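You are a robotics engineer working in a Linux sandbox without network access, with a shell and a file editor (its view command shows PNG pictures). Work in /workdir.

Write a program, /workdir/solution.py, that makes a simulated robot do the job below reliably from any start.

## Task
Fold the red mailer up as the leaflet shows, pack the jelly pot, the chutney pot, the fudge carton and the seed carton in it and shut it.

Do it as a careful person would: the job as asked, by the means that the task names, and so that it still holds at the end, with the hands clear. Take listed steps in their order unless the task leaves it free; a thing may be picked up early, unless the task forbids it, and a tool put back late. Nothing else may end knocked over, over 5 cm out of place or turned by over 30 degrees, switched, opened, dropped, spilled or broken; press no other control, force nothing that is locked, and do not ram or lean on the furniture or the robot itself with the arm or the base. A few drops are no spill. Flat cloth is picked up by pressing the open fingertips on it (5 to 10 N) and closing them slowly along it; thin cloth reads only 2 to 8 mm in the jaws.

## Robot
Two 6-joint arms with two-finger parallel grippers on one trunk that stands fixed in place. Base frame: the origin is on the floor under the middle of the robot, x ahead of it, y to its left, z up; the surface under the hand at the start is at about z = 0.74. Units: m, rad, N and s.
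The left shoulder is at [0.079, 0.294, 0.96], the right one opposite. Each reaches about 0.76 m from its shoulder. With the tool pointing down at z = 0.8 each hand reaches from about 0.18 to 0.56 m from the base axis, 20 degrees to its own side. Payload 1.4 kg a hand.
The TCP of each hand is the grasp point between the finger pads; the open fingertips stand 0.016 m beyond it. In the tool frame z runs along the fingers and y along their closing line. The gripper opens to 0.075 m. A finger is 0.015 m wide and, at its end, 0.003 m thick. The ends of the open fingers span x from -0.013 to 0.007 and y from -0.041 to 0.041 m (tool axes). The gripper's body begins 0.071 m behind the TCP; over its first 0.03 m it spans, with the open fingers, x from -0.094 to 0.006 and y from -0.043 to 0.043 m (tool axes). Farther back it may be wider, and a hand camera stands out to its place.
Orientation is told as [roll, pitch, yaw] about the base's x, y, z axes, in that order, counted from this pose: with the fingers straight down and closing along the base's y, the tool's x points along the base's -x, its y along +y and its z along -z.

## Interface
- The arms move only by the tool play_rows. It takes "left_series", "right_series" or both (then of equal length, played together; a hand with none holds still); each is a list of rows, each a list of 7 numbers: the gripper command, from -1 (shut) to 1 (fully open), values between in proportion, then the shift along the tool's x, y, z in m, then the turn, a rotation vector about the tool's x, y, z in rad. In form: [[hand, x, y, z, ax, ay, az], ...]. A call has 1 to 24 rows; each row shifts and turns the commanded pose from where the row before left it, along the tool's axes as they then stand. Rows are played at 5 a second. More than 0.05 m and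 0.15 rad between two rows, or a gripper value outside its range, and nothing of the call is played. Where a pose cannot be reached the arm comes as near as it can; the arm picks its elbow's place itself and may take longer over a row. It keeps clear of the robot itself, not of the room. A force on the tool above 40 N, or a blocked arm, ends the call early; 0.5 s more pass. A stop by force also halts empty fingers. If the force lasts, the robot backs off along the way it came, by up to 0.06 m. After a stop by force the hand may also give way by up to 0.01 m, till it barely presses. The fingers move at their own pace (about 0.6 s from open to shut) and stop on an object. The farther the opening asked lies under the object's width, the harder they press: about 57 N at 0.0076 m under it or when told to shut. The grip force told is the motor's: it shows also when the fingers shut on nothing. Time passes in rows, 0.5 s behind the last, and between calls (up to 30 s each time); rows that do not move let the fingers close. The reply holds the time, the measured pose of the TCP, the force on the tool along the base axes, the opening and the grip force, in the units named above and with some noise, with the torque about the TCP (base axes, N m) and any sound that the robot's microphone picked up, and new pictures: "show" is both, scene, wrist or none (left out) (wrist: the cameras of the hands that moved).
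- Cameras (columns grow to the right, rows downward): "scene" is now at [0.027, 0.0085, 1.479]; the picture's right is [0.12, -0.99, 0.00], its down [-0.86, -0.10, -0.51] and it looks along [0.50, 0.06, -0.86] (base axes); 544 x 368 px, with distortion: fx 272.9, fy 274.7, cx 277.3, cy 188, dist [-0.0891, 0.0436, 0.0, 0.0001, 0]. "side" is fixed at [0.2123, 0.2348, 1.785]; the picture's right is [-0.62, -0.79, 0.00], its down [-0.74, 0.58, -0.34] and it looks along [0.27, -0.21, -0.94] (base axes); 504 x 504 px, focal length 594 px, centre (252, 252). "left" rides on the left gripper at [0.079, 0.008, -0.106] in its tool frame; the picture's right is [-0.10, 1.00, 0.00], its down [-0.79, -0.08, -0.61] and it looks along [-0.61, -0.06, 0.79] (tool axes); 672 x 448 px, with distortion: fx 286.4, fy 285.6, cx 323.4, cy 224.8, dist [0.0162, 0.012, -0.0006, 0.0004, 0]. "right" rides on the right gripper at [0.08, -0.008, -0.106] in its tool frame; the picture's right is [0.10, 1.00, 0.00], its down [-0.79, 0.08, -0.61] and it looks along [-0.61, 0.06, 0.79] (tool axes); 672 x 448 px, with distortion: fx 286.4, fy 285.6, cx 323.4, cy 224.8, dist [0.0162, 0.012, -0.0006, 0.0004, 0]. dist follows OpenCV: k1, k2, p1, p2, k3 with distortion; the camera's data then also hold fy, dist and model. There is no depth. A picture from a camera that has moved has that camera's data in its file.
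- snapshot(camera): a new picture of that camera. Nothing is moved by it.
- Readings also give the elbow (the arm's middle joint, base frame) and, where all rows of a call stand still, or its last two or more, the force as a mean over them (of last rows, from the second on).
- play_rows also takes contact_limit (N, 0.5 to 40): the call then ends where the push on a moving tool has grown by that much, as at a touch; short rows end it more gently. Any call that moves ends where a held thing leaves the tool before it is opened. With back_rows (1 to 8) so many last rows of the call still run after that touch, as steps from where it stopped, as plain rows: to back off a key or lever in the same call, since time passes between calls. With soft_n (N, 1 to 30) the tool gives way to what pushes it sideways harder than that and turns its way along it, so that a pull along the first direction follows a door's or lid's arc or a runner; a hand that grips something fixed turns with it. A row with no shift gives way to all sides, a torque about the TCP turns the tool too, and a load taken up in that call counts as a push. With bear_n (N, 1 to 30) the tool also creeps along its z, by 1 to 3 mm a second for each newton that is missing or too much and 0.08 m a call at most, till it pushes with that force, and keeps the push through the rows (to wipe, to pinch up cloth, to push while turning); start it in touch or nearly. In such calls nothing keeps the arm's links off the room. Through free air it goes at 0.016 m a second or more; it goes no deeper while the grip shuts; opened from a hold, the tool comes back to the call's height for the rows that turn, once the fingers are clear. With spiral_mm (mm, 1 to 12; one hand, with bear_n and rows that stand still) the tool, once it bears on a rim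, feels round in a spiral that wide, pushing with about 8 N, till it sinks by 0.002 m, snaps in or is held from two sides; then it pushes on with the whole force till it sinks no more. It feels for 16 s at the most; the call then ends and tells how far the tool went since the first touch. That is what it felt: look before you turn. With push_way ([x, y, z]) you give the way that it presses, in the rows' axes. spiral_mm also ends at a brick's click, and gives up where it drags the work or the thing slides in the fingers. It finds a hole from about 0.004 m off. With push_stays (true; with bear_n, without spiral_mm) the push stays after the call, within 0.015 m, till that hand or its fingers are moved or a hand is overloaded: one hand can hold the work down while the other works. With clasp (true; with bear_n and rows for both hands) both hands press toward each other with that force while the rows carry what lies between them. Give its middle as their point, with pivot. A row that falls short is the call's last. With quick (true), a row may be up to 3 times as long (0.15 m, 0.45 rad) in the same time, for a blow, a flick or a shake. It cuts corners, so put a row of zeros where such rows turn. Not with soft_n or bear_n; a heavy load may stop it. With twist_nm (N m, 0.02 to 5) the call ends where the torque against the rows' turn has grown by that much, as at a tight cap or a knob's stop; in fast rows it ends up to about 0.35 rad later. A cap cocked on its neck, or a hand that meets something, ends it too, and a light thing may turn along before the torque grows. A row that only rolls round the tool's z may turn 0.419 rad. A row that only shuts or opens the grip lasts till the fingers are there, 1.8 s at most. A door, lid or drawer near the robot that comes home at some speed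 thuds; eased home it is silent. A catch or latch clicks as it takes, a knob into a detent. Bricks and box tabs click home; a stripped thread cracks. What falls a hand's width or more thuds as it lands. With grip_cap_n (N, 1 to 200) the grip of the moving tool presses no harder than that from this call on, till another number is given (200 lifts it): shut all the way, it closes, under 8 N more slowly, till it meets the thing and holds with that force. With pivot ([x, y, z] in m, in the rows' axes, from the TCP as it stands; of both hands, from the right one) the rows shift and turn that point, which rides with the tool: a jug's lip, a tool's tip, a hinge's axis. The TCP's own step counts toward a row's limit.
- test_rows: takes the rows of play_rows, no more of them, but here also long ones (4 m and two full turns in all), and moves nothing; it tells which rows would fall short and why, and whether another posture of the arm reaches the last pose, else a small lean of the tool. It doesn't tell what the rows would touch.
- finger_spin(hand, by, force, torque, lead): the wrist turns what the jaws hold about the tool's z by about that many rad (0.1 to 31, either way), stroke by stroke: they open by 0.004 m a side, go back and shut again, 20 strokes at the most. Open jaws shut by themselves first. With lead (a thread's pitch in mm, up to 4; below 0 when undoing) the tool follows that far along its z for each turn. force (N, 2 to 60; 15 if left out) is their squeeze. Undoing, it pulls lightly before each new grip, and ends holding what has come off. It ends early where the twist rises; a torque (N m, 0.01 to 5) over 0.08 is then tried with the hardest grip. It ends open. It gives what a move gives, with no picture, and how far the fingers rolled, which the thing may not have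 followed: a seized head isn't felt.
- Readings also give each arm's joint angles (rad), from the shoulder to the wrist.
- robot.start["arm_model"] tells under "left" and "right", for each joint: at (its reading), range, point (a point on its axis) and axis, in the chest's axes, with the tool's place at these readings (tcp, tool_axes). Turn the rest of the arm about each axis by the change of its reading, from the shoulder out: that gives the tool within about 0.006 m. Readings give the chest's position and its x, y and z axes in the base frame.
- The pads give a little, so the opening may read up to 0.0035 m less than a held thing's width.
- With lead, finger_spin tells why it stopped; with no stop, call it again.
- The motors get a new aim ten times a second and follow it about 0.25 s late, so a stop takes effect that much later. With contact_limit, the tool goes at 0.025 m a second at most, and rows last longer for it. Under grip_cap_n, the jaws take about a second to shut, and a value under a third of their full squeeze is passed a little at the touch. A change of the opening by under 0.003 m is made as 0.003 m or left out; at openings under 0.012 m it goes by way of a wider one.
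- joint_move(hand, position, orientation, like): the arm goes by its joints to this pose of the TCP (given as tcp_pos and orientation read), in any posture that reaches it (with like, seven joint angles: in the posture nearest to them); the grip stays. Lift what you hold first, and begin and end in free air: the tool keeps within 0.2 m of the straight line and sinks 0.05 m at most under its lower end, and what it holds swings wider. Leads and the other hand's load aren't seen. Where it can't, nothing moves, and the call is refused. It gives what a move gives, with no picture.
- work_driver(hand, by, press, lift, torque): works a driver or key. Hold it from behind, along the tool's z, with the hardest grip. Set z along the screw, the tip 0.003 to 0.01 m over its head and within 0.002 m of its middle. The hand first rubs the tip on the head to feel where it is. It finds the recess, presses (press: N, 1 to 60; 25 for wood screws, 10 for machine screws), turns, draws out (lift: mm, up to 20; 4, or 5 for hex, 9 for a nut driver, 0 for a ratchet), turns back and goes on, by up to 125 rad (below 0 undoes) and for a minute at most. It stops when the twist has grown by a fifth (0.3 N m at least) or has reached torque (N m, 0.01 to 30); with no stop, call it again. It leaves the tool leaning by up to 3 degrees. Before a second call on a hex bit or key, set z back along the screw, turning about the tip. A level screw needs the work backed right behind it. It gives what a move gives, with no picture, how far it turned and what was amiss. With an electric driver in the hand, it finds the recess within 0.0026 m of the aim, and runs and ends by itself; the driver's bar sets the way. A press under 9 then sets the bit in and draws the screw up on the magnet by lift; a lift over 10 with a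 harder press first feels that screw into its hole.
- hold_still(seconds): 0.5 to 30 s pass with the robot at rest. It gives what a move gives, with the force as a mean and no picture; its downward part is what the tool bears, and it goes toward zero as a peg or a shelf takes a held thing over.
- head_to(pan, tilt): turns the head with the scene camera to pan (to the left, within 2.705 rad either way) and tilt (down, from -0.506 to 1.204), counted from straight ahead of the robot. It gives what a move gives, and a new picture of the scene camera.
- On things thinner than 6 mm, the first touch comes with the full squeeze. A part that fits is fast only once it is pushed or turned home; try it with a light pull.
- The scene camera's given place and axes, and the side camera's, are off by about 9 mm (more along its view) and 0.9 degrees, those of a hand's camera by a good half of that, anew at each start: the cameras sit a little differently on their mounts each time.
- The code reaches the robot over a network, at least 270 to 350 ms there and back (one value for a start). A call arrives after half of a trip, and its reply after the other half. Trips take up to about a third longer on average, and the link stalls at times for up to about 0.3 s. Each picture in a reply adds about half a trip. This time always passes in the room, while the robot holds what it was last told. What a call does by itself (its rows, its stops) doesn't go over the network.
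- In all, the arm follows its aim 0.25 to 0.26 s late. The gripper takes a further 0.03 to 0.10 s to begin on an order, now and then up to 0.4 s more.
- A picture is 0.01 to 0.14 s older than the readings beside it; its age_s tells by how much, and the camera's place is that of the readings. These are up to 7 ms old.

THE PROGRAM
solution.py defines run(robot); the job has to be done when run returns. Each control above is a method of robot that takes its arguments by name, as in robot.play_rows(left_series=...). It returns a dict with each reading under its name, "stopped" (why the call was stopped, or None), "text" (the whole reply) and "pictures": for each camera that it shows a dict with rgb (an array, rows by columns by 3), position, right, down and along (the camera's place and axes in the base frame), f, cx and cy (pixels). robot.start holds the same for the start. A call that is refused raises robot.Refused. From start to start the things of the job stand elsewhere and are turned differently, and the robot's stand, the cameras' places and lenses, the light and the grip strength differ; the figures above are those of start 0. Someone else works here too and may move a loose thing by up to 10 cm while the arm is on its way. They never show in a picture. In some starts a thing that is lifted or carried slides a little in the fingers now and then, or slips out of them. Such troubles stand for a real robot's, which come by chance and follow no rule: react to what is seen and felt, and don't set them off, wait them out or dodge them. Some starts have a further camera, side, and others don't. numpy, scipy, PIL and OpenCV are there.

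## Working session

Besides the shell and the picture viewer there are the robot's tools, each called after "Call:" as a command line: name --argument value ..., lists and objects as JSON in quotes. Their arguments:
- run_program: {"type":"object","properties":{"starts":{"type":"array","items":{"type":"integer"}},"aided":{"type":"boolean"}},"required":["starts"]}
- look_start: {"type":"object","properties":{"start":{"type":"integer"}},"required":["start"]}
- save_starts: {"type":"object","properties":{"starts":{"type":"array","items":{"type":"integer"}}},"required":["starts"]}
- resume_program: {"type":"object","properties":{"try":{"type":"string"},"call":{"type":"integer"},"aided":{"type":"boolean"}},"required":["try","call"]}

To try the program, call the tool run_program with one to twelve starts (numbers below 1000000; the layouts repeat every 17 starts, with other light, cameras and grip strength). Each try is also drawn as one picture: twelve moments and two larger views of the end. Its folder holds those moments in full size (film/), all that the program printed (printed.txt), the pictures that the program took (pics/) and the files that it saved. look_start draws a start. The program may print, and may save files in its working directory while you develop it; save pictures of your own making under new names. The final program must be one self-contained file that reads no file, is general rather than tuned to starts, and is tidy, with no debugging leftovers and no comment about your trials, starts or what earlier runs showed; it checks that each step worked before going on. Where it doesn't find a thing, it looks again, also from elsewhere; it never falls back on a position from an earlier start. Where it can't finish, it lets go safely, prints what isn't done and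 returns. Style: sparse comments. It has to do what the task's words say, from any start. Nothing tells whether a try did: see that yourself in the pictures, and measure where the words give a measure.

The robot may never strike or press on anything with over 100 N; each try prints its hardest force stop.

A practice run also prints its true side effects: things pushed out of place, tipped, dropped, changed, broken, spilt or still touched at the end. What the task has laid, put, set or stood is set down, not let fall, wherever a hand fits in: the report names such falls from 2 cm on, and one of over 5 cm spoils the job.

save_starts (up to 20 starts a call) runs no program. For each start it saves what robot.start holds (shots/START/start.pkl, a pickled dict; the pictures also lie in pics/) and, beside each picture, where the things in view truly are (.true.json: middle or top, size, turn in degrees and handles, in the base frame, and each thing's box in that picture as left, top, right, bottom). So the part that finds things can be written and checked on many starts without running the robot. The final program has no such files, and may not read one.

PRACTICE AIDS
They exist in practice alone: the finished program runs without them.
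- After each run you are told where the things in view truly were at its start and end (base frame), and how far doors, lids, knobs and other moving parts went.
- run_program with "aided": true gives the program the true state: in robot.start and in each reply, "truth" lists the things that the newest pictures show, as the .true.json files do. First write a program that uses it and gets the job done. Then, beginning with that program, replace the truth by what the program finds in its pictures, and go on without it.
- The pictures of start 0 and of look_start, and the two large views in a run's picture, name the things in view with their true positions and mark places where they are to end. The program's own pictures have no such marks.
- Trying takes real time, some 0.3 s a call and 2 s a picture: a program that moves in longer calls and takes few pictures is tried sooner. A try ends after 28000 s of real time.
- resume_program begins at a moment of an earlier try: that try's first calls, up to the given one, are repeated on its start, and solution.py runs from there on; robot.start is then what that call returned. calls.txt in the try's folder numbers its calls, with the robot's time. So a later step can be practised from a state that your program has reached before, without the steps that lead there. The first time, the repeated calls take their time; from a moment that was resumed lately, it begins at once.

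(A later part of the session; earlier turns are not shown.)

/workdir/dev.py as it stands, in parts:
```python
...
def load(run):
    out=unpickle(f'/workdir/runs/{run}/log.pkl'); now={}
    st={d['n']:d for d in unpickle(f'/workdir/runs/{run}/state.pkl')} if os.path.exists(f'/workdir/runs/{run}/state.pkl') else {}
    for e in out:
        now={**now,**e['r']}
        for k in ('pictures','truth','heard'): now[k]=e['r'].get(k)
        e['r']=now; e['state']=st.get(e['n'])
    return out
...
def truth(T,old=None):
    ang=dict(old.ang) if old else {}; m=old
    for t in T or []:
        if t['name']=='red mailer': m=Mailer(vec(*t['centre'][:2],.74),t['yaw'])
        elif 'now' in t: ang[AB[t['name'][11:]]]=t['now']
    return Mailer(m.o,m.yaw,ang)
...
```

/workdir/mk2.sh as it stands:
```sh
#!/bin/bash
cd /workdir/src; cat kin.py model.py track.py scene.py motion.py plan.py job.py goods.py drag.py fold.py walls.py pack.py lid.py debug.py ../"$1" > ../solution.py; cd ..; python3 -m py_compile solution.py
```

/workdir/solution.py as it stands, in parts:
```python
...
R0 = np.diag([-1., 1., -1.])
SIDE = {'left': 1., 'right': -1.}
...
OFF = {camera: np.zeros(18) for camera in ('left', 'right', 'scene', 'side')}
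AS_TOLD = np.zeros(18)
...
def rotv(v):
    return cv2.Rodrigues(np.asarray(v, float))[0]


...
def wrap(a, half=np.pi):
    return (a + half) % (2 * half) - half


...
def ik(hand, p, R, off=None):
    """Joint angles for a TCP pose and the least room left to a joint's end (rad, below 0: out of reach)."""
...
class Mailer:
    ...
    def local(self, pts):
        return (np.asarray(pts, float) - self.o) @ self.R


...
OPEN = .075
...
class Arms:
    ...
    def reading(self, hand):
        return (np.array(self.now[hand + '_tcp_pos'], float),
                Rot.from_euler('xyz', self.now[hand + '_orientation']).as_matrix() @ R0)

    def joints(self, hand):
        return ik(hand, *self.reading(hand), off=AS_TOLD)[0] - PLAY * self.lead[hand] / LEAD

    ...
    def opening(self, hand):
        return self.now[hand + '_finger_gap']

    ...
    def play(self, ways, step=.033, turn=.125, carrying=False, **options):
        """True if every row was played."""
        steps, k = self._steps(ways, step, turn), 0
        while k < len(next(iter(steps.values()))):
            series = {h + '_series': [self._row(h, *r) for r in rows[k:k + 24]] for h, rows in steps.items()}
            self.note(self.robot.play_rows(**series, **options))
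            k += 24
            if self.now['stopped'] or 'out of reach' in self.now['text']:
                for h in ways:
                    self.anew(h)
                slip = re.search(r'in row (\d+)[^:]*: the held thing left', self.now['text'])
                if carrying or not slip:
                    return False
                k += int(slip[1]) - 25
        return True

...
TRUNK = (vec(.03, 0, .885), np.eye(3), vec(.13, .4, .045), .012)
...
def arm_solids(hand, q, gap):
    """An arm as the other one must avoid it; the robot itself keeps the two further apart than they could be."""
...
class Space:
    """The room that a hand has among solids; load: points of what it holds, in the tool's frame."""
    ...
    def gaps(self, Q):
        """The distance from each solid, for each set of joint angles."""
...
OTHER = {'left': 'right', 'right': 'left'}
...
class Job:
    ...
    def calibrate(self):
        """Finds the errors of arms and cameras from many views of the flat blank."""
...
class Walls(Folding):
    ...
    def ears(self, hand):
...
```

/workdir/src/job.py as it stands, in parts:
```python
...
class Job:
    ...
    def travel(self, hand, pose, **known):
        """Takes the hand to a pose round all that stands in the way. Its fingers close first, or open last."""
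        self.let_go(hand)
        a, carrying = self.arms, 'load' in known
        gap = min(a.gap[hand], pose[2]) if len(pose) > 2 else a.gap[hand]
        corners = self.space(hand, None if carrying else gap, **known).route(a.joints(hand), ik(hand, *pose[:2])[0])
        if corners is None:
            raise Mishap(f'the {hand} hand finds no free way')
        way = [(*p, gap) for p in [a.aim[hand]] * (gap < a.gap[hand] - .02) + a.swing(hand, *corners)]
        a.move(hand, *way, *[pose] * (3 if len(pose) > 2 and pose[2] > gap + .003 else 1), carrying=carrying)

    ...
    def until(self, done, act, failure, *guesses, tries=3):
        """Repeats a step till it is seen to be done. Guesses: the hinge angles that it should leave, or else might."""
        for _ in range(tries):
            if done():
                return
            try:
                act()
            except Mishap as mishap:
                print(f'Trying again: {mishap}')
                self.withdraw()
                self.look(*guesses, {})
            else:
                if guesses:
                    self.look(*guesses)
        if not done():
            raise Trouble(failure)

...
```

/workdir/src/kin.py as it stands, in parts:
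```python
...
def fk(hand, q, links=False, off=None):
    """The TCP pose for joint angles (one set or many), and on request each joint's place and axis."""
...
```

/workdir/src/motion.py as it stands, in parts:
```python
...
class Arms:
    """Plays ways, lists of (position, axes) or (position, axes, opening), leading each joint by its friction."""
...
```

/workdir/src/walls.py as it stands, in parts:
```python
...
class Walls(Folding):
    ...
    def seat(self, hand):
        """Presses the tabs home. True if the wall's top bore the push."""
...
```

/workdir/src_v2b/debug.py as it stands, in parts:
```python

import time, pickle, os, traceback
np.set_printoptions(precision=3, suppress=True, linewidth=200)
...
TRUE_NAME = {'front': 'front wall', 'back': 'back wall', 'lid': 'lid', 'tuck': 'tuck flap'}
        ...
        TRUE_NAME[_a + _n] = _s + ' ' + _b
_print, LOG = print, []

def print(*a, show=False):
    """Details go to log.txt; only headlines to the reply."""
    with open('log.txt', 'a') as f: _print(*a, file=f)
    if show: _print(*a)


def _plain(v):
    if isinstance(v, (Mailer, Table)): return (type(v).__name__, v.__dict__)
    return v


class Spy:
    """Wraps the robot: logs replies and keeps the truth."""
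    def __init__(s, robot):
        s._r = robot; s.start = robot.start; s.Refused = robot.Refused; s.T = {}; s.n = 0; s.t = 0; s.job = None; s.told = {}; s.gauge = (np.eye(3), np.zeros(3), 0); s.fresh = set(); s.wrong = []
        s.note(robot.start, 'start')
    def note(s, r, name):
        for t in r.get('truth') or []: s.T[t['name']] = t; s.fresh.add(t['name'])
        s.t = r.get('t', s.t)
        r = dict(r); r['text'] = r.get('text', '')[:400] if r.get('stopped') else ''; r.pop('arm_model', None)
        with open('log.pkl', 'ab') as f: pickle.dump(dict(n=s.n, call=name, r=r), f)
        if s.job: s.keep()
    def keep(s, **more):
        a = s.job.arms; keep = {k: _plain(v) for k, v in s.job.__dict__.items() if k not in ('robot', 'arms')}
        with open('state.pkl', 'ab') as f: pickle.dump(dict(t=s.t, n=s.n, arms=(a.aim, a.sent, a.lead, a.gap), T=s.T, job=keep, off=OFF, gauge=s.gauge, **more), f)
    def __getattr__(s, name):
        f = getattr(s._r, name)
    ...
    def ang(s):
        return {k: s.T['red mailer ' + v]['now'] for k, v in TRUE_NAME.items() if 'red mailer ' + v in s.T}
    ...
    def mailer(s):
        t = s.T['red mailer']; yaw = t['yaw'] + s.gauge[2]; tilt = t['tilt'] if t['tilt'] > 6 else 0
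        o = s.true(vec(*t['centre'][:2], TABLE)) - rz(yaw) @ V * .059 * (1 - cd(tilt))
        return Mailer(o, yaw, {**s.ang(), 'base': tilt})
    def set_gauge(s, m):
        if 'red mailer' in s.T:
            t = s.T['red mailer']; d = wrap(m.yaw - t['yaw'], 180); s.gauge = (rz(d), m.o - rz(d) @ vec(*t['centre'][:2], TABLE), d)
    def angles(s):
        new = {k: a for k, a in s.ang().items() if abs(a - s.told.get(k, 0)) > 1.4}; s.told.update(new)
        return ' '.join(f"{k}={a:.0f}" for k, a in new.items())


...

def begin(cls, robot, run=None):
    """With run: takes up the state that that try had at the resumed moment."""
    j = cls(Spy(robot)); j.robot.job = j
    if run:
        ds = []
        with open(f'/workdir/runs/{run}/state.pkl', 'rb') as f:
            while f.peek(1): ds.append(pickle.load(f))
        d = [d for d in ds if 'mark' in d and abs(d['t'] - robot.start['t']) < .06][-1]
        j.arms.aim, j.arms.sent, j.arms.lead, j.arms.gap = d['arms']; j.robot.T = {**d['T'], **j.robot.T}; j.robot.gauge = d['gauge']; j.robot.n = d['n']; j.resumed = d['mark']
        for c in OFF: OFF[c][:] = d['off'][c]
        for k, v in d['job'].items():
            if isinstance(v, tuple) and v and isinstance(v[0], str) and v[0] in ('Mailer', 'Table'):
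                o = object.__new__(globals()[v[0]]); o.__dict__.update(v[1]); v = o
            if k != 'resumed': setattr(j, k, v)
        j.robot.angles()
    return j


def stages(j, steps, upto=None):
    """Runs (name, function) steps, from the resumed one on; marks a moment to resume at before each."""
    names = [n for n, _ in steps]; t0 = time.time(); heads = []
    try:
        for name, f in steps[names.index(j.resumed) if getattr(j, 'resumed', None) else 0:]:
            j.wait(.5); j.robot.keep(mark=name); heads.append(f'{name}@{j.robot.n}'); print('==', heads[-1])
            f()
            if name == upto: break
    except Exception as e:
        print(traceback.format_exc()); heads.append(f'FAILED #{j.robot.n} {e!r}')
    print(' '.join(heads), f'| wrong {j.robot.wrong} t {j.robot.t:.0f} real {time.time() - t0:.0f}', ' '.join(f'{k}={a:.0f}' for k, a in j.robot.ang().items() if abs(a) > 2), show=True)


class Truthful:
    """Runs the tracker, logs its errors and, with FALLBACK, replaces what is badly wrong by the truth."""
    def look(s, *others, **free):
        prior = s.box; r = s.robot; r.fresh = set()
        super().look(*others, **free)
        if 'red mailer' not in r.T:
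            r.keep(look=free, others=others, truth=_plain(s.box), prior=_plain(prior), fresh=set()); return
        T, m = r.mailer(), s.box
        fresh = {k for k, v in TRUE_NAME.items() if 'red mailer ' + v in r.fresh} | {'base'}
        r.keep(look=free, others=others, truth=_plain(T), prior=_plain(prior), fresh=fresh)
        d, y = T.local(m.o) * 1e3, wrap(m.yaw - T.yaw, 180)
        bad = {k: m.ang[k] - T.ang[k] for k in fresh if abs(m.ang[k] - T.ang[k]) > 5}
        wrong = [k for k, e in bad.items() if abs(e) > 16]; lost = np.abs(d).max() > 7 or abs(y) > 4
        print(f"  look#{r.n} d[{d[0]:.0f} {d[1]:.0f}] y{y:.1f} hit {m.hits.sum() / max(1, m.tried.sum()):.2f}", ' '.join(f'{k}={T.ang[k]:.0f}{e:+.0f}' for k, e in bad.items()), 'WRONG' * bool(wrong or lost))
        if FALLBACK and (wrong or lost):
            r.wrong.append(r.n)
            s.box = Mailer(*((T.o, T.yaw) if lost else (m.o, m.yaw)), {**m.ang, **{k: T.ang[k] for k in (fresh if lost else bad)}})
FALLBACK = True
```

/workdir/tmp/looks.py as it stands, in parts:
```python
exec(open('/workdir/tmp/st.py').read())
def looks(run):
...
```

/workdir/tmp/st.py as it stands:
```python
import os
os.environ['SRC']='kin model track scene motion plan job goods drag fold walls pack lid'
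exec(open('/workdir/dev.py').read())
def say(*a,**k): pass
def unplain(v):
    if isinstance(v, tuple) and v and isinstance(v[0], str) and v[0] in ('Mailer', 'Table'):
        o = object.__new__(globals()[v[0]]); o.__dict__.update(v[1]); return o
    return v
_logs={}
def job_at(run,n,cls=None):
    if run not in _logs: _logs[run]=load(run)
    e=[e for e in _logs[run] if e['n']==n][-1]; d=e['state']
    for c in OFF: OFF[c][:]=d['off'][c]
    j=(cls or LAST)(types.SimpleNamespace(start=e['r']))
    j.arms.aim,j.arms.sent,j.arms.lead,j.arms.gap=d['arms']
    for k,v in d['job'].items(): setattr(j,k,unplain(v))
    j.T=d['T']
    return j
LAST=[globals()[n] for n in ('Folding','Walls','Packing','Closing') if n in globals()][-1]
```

```bash
cd /workdir && python3 - <<'E'
s=open('src/debug.py').read()
s=s.replace("import time, pickle, os, traceback","import time, pickle, os, traceback, glob")
s=s.replace("""        with open('state.pkl', 'ab') as f: pickle.dump(dict(t=s.t, n=s.n, arms=(a.aim, a.sent, a.lead, a.gap), T=s.T, job=keep, off=OFF, gauge=s.gauge, **more), f)
""","""        d = dict(t=s.t, n=s.n, arms=(a.aim, a.sent, a.lead, a.gap), trail=a.trail, clicks=a.clicks, T=s.T, job=keep, off=OFF, gauge=s.gauge, **more)
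        with open('state.pkl', 'ab') as f: pickle.dump(d, f)
        if 'mark' in more:
            with open(f"mark_{s.t:.1f}.pkl", 'wb') as f: pickle.dump({**d, 'tcp': [a.now[h + '_tcp_pos'] for h in SIDE]}, f)
""")
a=s.index("def begin("); b=s.index("        j.arms.aim, j.arms.sent")
s=s[:a]+'''def begin(cls, robot):
    """When resumed: takes up the state that the earlier try had at that moment."""
    j = cls(Spy(robot)); j.robot.job = j; t = robot.start['t']
    if t > .3:
        names = [f for dt in (0, .1, -.1) for pat in ('marks/*', 'runs/*/mark') for f in sorted(glob.glob(f'/workdir/{pat}_{t + dt:.1f}.pkl'))[::-1]]
        ds = [pickle.load(open(f, 'rb')) for f in names]
        d = next(d for d in ds if np.abs(np.array(d['tcp']) - [robot.start[h + '_tcp_pos'] for h in SIDE]).max() < .002)
        j.arms.trail, j.arms.clicks = d['trail'], d['clicks']
'''+s[b:]
a=s.index("class Truthful")
s=s[:a]+'''class Truthful:
    """Runs the tracker, logs its errors and, with FALLBACK, replaces what is badly wrong by the truth."""
    def look(s, *guesses):
        prior = s.box; r = s.robot; r.fresh = set(); t0 = time.process_time()
        super().look(*guesses)
        free, *others = guesses or [{}]
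        if 'red mailer' not in r.T:
            r.keep(look=free, others=others, truth=_plain(s.box), prior=_plain(prior), fresh=set())
            print(f"  look#{r.n} share {s.box.share:.2f}", s.box.o[:2], f'{s.box.yaw:.1f}', ' '.join(f'{k}={a:.0f}' for k, a in s.box.ang.items() if abs(a - prior.ang[k]) > 3)); return
        T, m = r.mailer(), s.box
        fresh = {k for k, v in TRUE_NAME.items() if 'red mailer ' + v in r.fresh} | {'base'}
        r.keep(look=free, others=others, truth=_plain(T), prior=_plain(prior), fresh=fresh)
        d, y = T.local(m.o) * 1e3, wrap(m.yaw - T.yaw, 180)
        bad = {k: m.ang[k] - T.ang[k] for k in fresh if abs(m.ang[k] - T.ang[k]) > 6}
        wrong = [k for k, e in bad.items() if abs(e) > 16 and k[:3] not in ('top', 'inn')]; lost = np.abs(d).max() > 7 or abs(y) > 4
        print(f"  look#{r.n} d[{d[0]:.0f} {d[1]:.0f}] y{y:.1f} sh{m.share:.2f} {time.process_time() - t0:.0f}s", ' '.join(f'{k}={T.ang[k]:.0f}{e:+.0f}' for k, e in bad.items()), 'WRONG' * bool(wrong or lost))
        if wrong or lost:
            r.wrong.append(r.n)
            if FALLBACK: s.box = Mailer(*((T.o, T.yaw) if lost else (m.o, m.yaw)), {**m.ang, **{k: T.ang[k] for k in (fresh if lost else bad)}})
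FALLBACK = True
'''
s=s.replace("""    print(' '.join(heads), f'| wrong""","""    print(' '.join(heads), f'| again {AGAIN} wrong""")
s=s.replace("""    if show: _print(*a)
""","""    if show: _print(*a)
    if str(a[0]).startswith('Trying'): AGAIN.append(SPY[0].n)
""").replace("_print, LOG = print, []","_print, AGAIN, SPY = print, [], []")
s=s.replace("s.note(robot.start, 'start')","s.note(robot.start, 'start'); SPY.append(s)")
open('src/debug.py','w').write(s)
E
cat > mark <<'E'
#!/usr/bin/env python3
# mark RUN N STAGE : makes call N of that try a moment to resume at
import sys,pickle,os
def unp(f):
    out=[]
    with open(f,'rb') as f:
        while f.peek(1): out.append(pickle.load(f))
    return out
run,n,stage=sys.argv[1],int(sys.argv[2]),sys.argv[3]
S=unp(f'/workdir/runs/{run}/state.pkl')
d=dict([d for d in S if d['n']==n][-1]); e=[e for e in unp(f'/workdir/runs/{run}/log.pkl') if e['n']==n][-1]
nxt=[x for x in S if x['n']==n+1]
if nxt: d['job']=nxt[0]['job']
d.update(mark=stage,tcp=[e['r'][h+'_tcp_pos'] for h in ('left','right')]); d.setdefault('trail',dict(left=[],right=[])); d.setdefault('clicks',0); d['job'].setdefault('holds',{})
os.makedirs('/workdir/marks',exist_ok=True); pickle.dump(d,open(f"/workdir/marks/{run}_{d['t']:.1f}.pkl",'wb')); print(run,n,e['call'],d['t'],d['job']['holds'])
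E
chmod +x mark
cat > exp/y3.py <<'E'


class T(Truthful, Closing): pass
UPTO = None
def run(robot):
    j = begin(T, robot); L, R = 'left', 'right'
    def cal(): j.calibrate(); j.robot.set_gauge(j.box)
    def seq(*fs): return lambda: [f(*a) for f, *a in fs]
    stages(j, [('cal', cal), ('room', j.make_room), ('drag', j.drag), ('ends', j.end_walls), ('turn', j.face_robot),
               ('earsR', seq((j.ears, R))), ('earsL', seq((j.ears, L))),
               ('sideL', seq((j.side_wall, L, j.hold_ear))), ('sideR', seq((j.side_wall, R, j.hold_side))),
               ('pack', j.pack_all), ('flaps', j.fold_lid_flaps), ('shut', seq((j.shut_lid,), (j.aside,), (j.look,))), ('end', lambda: 0)], UPTO)
E
./mk2.sh exp/y3.py && python3 -m pyflakes solution.py 2>&1 | head; wc solution.py
```

```text
python3.13: No module named pyflakes
 2057 13297 99843 solution.py
```

```bash
cd /workdir && cat > tmp/undef.py <<'E'
import symtable,sys,builtins,ast
src=open(sys.argv[1] if len(sys.argv)>1 else '/workdir/solution.py').read()
top=symtable.symtable(src,'s','exec'); known={s.get_name() for s in top.get_symbols() if s.is_assigned() or s.is_imported() or s.is_namespace()}|set(dir(builtins))
used=set()
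def walk(t):
    for s in t.get_symbols():
        if s.is_global() and s.is_referenced():
            used.add(s.get_name())
            if s.get_name() not in known: print('undefined',s.get_name(),'in',t.get_name(),t.get_lineno())
    for c in t.get_children(): walk(c)
walk(top)
tree=ast.parse(src)
attrs={n.attr for n in ast.walk(tree) if isinstance(n,ast.Attribute) and isinstance(n.ctx,ast.Load)}
stored={n.attr for n in ast.walk(tree) if isinstance(n,ast.Attribute) and isinstance(n.ctx,ast.Store)}
methods={f.name for c in ast.walk(tree) if isinstance(c,ast.ClassDef) for f in c.body if isinstance(f,ast.FunctionDef)}
print('unused globals',sorted(known-set(dir(builtins))-used))
print('unused methods',sorted(m for m in methods-attrs if not m.startswith('__')))
print('unknown self attrs',sorted({n.attr for n in ast.walk(tree) if isinstance(n,ast.Attribute) and isinstance(n.value,ast.Name) and n.value.id in('self','a') and n.attr not in methods|stored}))
E
python3 tmp/undef.py
cat > tmp/mock.py <<'E'
# kinematic dry run: mock.py RUN N FROMSTAGE
exec(open('/workdir/tmp/st.py').read())
import traceback
class Fake:
    Refused=RuntimeError
    def __init__(s,r): s.r=dict(r); s.r['stopped']=None; s.r['text']=''; s.r['heard']=None; s.start=s.r; s.n=0; s.t=0; s.job=None; s.worst={}; s.T={}; s.hold=None
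    def play_rows(s,**kw):
        s.n+=1; r=dict(s.r); n=0
        for h in SIDE:
            rows=kw.get(h+'_series')
            if not rows: continue
            n=len(rows); assert 1<=n<=24
            p=np.array(r[h+'_tcp_pos']); R=Rot.from_euler('xyz',r[h+'_orientation']).as_matrix()@R0
            for row in rows:
                assert np.linalg.norm(row[1:4])<=.05 and np.linalg.norm(row[4:])<=.15 and np.isfinite(row).all()
                p=p+R@row[1:4]; R=R@rotv(row[4:]); q,room=ik(h,p,R,off=AS_TOLD)
                if room<.03: s.flag('reach',h,room,np.degrees(q).round())
                o=OTHER[h]; gap=(row[0]+1)/2*OPEN
                g=Space(h,gap,[TRUNK]+arm_solids(o,s.job.arms.joints(o),r[o+'_finger_gap'])).gaps(q[None])[0]
                if g.min()<.002: s.flag('self',h,g.min(),g.argmin())
            r[h+'_tcp_pos']=p; r[h+'_orientation']=Rot.from_matrix(R@R0).as_euler('xyz'); r[h+'_finger_gap']=max(gap,s.hold or .002)
        s.t+=n*.2+.9; r['t']=s.t; s.r=r; return r
    def flag(s,kind,h,v,more):
        st=[f.name for f in traceback.extract_stack() if f.name not in('<module>','<lambda>','play','move','flag','play_rows','until','fold')]
        k=(kind,h,'/'.join(st[-3:]))
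        if v<s.worst.get(k,(9,))[0]: s.worst[k]=(v,more)
    def hold_still(s,seconds): s.n+=1; s.t+=seconds+.4; return s.r
class M(Closing):
    def look(s,*g):
        s.robot.n+=3; s.robot.t+=2.5; s.box=Mailer(s.box.o,s.box.yaw,{**s.box.ang,**(g[0] if g else {})})
    def view(s,c): return None
    def find_goods(s,*w): s.goods={k:v for k,v in s.all_goods.items() if k not in s.packed}
    def prise(s): super().prise(); return True
    def take(s,name,hand,heading,tilt,size): s.robot.hold=size; super().take(name,hand,heading,tilt,size)
    def carry(s,name,hand,tilt,size,at,heading,high): super().carry(name,hand,tilt,size,at,heading,high); s.robot.hold=None; s.all_goods[name]=(at,heading)
def match_good(view,name,near,reach=0): return 0,near,J.all_goods[name][1]
def mock(run,n,first,change=None):
    global J
    j0=job_at(run,n); f=Fake(j0.arms.now); J=j=M(f); f.job=j
    for k in ('box','table','goods','packed'): setattr(j,k,getattr(j0,k))
    j.all_goods=dict(j.goods); L,R='left','right'
    if change: change(j)
    steps=[('ends', j.end_walls), ('turn', j.face_robot),('earsR', lambda:j.ears(R)), ('earsL', lambda:j.ears(L)),('sides', j.side_walls),('pack', j.pack_all), ('flaps', j.fold_lid_flaps), ('shut', j.shut_lid),('aside',j.aside)]
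    for name,fn in steps[[s[0] for s in steps].index(first):]:
        t0=time.time(); fn(); print(name,f.n,f'{f.t:.0f}s cpu {time.time()-t0:.0f}',end=' | ')
    print()
    for k,v in f.worst.items(): print('  ',k,f'{v[0]:.3f}',v[1])
if len(sys.argv)>1: mock(sys.argv[1],int(sys.argv[2]),sys.argv[3])
E
python3 tmp/mock.py 062_start9 111 ends
```

```text
unused globals ['os', 'run', 'ry']
unused methods ['on_level', 'side_walls']
unknown self attrs []
Trying again: the right hand finds no free way
ends 92 178s cpu 4 | turn 113 228s cpu 2 | earsR 179 332s cpu 1 | earsL 247 441s cpu 1 | Traceback (most recent call last):
  File "/workdir/tmp/mock.py", line 48, in <module>
    if len(sys.argv)>1: mock(sys.argv[1],int(sys.argv[2]),sys.argv[3])
                        ~~~~^^^^^^^^^^^^^^^^^^^^^^^^^^^^^^^^^^^^^^^^^^
  File "/workdir/tmp/mock.py", line 45, in mock
    t0=time.time(); fn(); print(name,f.n,f'{f.t:.0f}s cpu {time.time()-t0:.0f}',end=' | ')
                    ~~^^
  File "<string>", line 233, in side_walls
  File "<string>", line 230, in side_wall
  File "<string>", line 100, in until
Trouble: a side wall does not lock
```

```bash
cd /workdir && python3 - <<'E'
s=open('src/job.py').read()
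s=s.replace("""                print(f'Trying again: {mishap}')
""","""                print(f'Trying again: {mishap}')
                print('   at', ' '.join(f'{f.name}:{f.lineno}' for f in __import__('traceback').extract_tb(mishap.__traceback__)[1:]))  #D
""")
open('src/job.py','w').write(s)
s=open('tmp/mock.py').read()
s=s.replace("    def prise(s)","    def seat(s,h): super().seat(h); return True\n    def prise(s)")
open('tmp/mock.py','w').write(s)
E
python3 tmp/mock.py 062_start9 111 ends; python3 tmp/mock.py 062_start0 147 ends
```

```text
Trying again: the right hand finds no free way
   at front_wall:133 see_saw:120 travel:54
ends 92 178s cpu 5 | turn 113 228s cpu 2 | earsR 179 332s cpu 1 | earsL 247 441s cpu 1 | sides 382 649s cpu 8 | jelly pot miss 0 [0. 0. 0.] 0 55.441641196804774 28
jelly pot in hand 0 [0. 0. 0.]
jelly pot packed 0 [-0.05  0.03  0.  ] 0.0 
chutney pot miss 0 [0. 0. 0.] 0 23.692152859176026 20
chutney pot in hand 0 [0. 0. 0.]
chutney pot packed 0 [-0.05 -0.02  0.  ] 0.0 
fudge carton miss 0 [0. 0. 0.] 0 270 23
fudge carton in hand 0 [0. 0. 0.]
fudge carton packed 0 [0.05 0.   0.  ] 0.0 
seed carton miss 0 [0. 0. 0.] 0 323 23
seed carton in hand 0 [0. 0. 0.]
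seed carton packed 0 [0. 0. 0.] 0.0 
pack 468 823s cpu 6 | flaps 560 977s cpu 1 | shut 590 1030s cpu 1 | Trying again: the right hand finds no free way
   at front_wall:133 see_saw:120 travel:54
ends 92 178s cpu 4 | turn 113 228s cpu 2 | earsR 179 332s cpu 1 | earsL 246 440s cpu 1 | sides 382 650s cpu 8 | jelly pot miss 0 [0. 0. 0.] 0 23.585031160941966 28
jelly pot in hand 0 [0. 0. 0.]
jelly pot packed 0 [-0.05  0.03  0.  ] 0.0 
chutney pot miss 0 [0. 0. 0.] 0 54.066772954030675 20
chutney pot in hand 0 [0. 0. 0.]
chutney pot packed 0 [-0.05 -0.02  0.  ] 0.0 
fudge carton miss 0 [0. 0. 0.] 0 337 23
fudge carton in hand 0 [0. 0. 0.]
fudge carton packed 0 [0.05 0.   0.  ] 0.0 
seed carton miss 0 [0. 0. 0.] 0 336 23
seed carton in hand 0 [0. 0. 0.]
seed carton packed 0 [0. 0. 0.] 0.0 
pack 468 822s cpu 6 | flaps 560 977s cpu 4 | shut 588 1028s cpu 1 | Traceback (most recent call last):
  File "/workdir/tmp/mock.py", line 49, in <module>
    if len(sys.argv)>1: mock(sys.argv[1],int(sys.argv[2]),sys.argv[3])
                        ~~~~^^^^^^^^^^^^^^^^^^^^^^^^^^^^^^^^^^^^^^^^^^
  File "/workdir/tmp/mock.py", line 46, in mock
    t0=time.time(); fn(); print(name,f.n,f'{f.t:.0f}s cpu {time.time()-t0:.0f}',end=' | ')
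                    ~~^^
  File "<string>", line 136, in aside
  File "<string>", line 55, in travel
TypeError: can't multiply sequence by non-int of type 'numpy.bool'
Traceback (most recent call last):
  File "/workdir/tmp/mock.py", line 49, in <module>
    if len(sys.argv)>1: mock(sys.argv[1],int(sys.argv[2]),sys.argv[3])
                        ~~~~^^^^^^^^^^^^^^^^^^^^^^^^^^^^^^^^^^^^^^^^^^
  File "/workdir/tmp/mock.py", line 46, in mock
    t0=time.time(); fn(); print(name,f.n,f'{f.t:.0f}s cpu {time.time()-t0:.0f}',end=' | ')
                    ~~^^
  File "<string>", line 136, in aside
  File "<string>", line 55, in travel
TypeError: can't multiply sequence by non-int of type 'numpy.bool'
```

```bash
cd /workdir && sed -i 's/\* (gap < a.gap\[hand\] - .02) +/* int(gap < a.gap[hand] - .02) +/' src/job.py && grep -n "\] \* (" src/*.py | grep -v "^src/track\|^src/scene\|^src/xlib" | cut -c1-220; cat > tmp/m1.py <<'E'
import sys; sys.argv=sys.argv[:1]
exec(open('/workdir/tmp/mock.py').read())
old=Space.route
def route(s,q0,q1):
    r=old(s,q0,q1)
    if r is None:
        g=s.gaps(np.array([q0,q1])); print('FAIL',s.hand,np.degrees(q0),np.degrees(q1)); print((g*1e3).round()); print(ik(s.hand,*fk(s.hand,q1))[1], J.box.ang)
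    return r
Space.route=route
mock('062_start9',111,'ends')
E
python3 tmp/m1.py | cut -c1-400 | head -12
```

```text
src/fold.py:50:        for k, (angle, *turn) in enumerate(stages + stages[-1:] * (2 if harder else 1)):
src/fold.py:53:            a.move(hand, self.finger(hand, tip, *turn, R[:, 2] * (force * bent + harder * (k >= len(stages))) + extra), step=.012)
src/job.py:56:        a.move(hand, *way, *[pose] * (3 if len(pose) > 2 and pose[2] > gap + .003 else 1), carrying=carrying)
src/kin.py:69:        R = R @ (np.eye(3) + np.sin(d)[..., None, None] * K + (1 - np.cos(d))[..., None, None] * (K @ K))
src/model.py:99:        at, poly = e[:2] + f[:, None] * (P[:, :2] - e[:2]), PANELS[name][3]
src/plan.py:118:        spread = np.linspace(.05, .2, 300)[:, None] * (1, .7, .7, .7, .7, .4) / LEVER
FAIL right [ 19.87  48.75 108.79  15.4   61.07  20.82] [ -1.04  46.95 107.54  31.8   37.25  -6.58]
[[ -2.  94. 750. 443. 240. 563. 296. 506.  18.  -2. 129. 175. 265.  33. 138.  51.  98. 105. 178.  60. 145.  65.  97. 100. 185. 278. 311. 319. 337. 360. 345. 392. 407. 425. 425. 436. 435.]
 [ 26. 102. 831. 309. 139. 643. 177. 586.  92.  41. 207. 253. 346. 114. 239. 148. 182. 186. 277.  82. 221. 117. 162. 168. 263. 267. 390. 404. 417. 439. 435. 478. 492. 511. 510. 515. 520.]]
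0.6151221452929744 {'base': 0.0, 'front': 0.0, 'back': 33, 'lid': 10, 'tuck': 0.0, 'fearR': 0.0, 'bearR': 0.0, 'outerR': 0.0, 'topR': 0.0, 'innerR': 0.0, 'wingR': 0.0, 'fearL': 0.0, 'bearL': 0.0, 'outerL': 0.0, 'topL': 0.0, 'innerL': 0.0, 'wingL': 0.0}
Trying again: the right hand finds no free way
   at front_wall:133 see_saw:120 travel:54
ends 92 178s cpu 5 | turn 113 228s cpu 2 | earsR 179 332s cpu 1 | earsL 247 441s cpu 1 | sides 382 649s cpu 8 | jelly pot miss 0 [0. 0. 0.] 0 55.441641196804774 28
jelly pot in hand 0 [0. 0. 0.]
jelly pot packed 0 [-0.05  0.03  0.  ] 0.0 
chutney pot miss 0 [0. 0. 0.] 0 23.692152859176026 20
chutney pot in hand 0 [0. 0. 0.]
chutney pot packed 0 [-0.05 -0.02  0.  ] 0.0 
```

```bash
cd /workdir && sed -n '225,230p' runs/044_start9/calls.txt; python3 - <<'E'
import pickle
def unp(f):
    out=[]
    with open(f,'rb') as f:
        while f.peek(1): out.append(pickle.load(f))
    return out
L=unp('runs/044_start9/log.pkl'); 
if isinstance(L[0],list): L=L[0]
T={}
for e in L:
    for t in e['r'].get('truth') or []: T[t['name']]=t
    if e['n']==44: r=e['r']; break
print(r['t'],r['left_tcp_pos'],r['right_tcp_pos'],r['left_finger_gap'],r['right_finger_gap'])
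print({k:t.get('now') for k,t in T.items()})
S=unp('runs/062_start9/state.pkl'); d=[d for d in S if d.get('mark')=='ends'][0]
d.update(mark='pack',tcp=[r[h+'_tcp_pos'] for h in ('left','right')],trail=dict(left=[],right=[]),clicks=0,n=228,t=r['t'],T={**d['T'],**T},synthetic=True)
d['job']['holds']={'right':'side'}; d['job']['goods']={}
print(d['job'].keys())
import os; os.makedirs('marks',exist_ok=True)
pickle.dump(d,open(f"marks/044_start9_{r['t']:.1f}.pkl",'wb'))
E
python3 - <<'E'
s=open('/workdir/src/debug.py').read()
s=s.replace("""        j.robot.angles()
""","""        if d.get('synthetic'):
            j.arms = Arms(j.robot); j.box = j.robot.mailer()
        j.robot.angles()
""")
open('/workdir/src/debug.py','w').write(s)
E
cd /workdir; ./mk2.sh exp/y3.py
```

```text
225 476.6 s hold_still
226 478.4 s play_rows
227 478.8 s snapshot
228 479.2 s snapshot
Traceback (most recent call last):
  File "<stdin>", line 13, in <module>
KeyError: 't'
```

```bash
cd /workdir && python3 - <<'E'
import pickle
def unp(f):
    out=[]
    with open(f,'rb') as f:
        while f.peek(1): out.append(pickle.load(f))
    return out
L=unp('runs/044_start9/log.pkl'); 
if isinstance(L[0],list): L=L[0]
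T={}
for e in L:
    for t in e['r'].get('truth') or []: T[t['name']]=t
    if e['n']>=39: print(e['n'],e['call'],e['r'].get('t'),list(e['r'].keys())[:6])
    if e['n']==42: r=e['r']; break
print(r['t'],r['left_tcp_pos'],r['right_tcp_pos'],r['left_finger_gap'],r['right_finger_gap'])
print({k:t.get('now') for k,t in T.items()})
S=unp('runs/062_start9/state.pkl'); d=[d for d in S if d.get('mark')=='ends'][0]
d.update(mark='pack',tcp=[r[h+'_tcp_pos'] for h in ('left','right')],trail=dict(left=[],right=[]),clicks=0,n=226,t=r['t'],T={**d['T'],**T},synthetic=True)
d['job']['holds']={'right':'side'}; d['job']['goods']={}
print(d['job'].keys())
import os; os.makedirs('marks',exist_ok=True)
pickle.dump(d,open(f"marks/044_start9_{r['t']:.1f}.pkl",'wb'))
E
ls marks
```

```text
39 play_rows 471.7 ['stopped', 'text', 't', 'left_tcp_pos', 'left_orientation', 'left_contact_force']
40 play_rows 474.7 ['stopped', 'text', 't', 'left_tcp_pos', 'left_orientation', 'left_contact_force']
41 hold_still 476.6 ['stopped', 'text', 't', 'left_tcp_pos', 'left_orientation', 'left_contact_force']
42 play_rows 478.4 ['stopped', 'text', 't', 'left_tcp_pos', 'left_orientation', 'left_contact_force']
478.4 [0.3517, 0.0904, 0.8123] [0.3731, -0.1053, 0.7842] 0.0 0.0088
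{'red mailer': None, 'jelly pot': None, 'red mailer inside': None, 'chutney pot': None, 'fudge carton': None, 'seed carton': None, 'red mailer left front ear': 89.5, 'red mailer front wall': 88.8, 'red mailer right wall top': 94.0, 'red mailer right lid wing': 1.4, 'red mailer right inner wall': 86.5, 'red mailer right outer wall': 89.6, 'red mailer right front ear': 89.5, 'red mailer right back ear': 89.5, 'red mailer left outer wall': 89.6, 'red mailer lid': 7.2, 'red mailer left back ear': 89.5, 'red mailer left lid wing': 0.4, 'red mailer back wall': 88.0, 'red mailer left inner wall': 98.2, 'red mailer left wall top': 7.3}
dict_keys(['box', 'table', 'goods', 'packed', 'holds'])
044_start9_478.4.pkl
```

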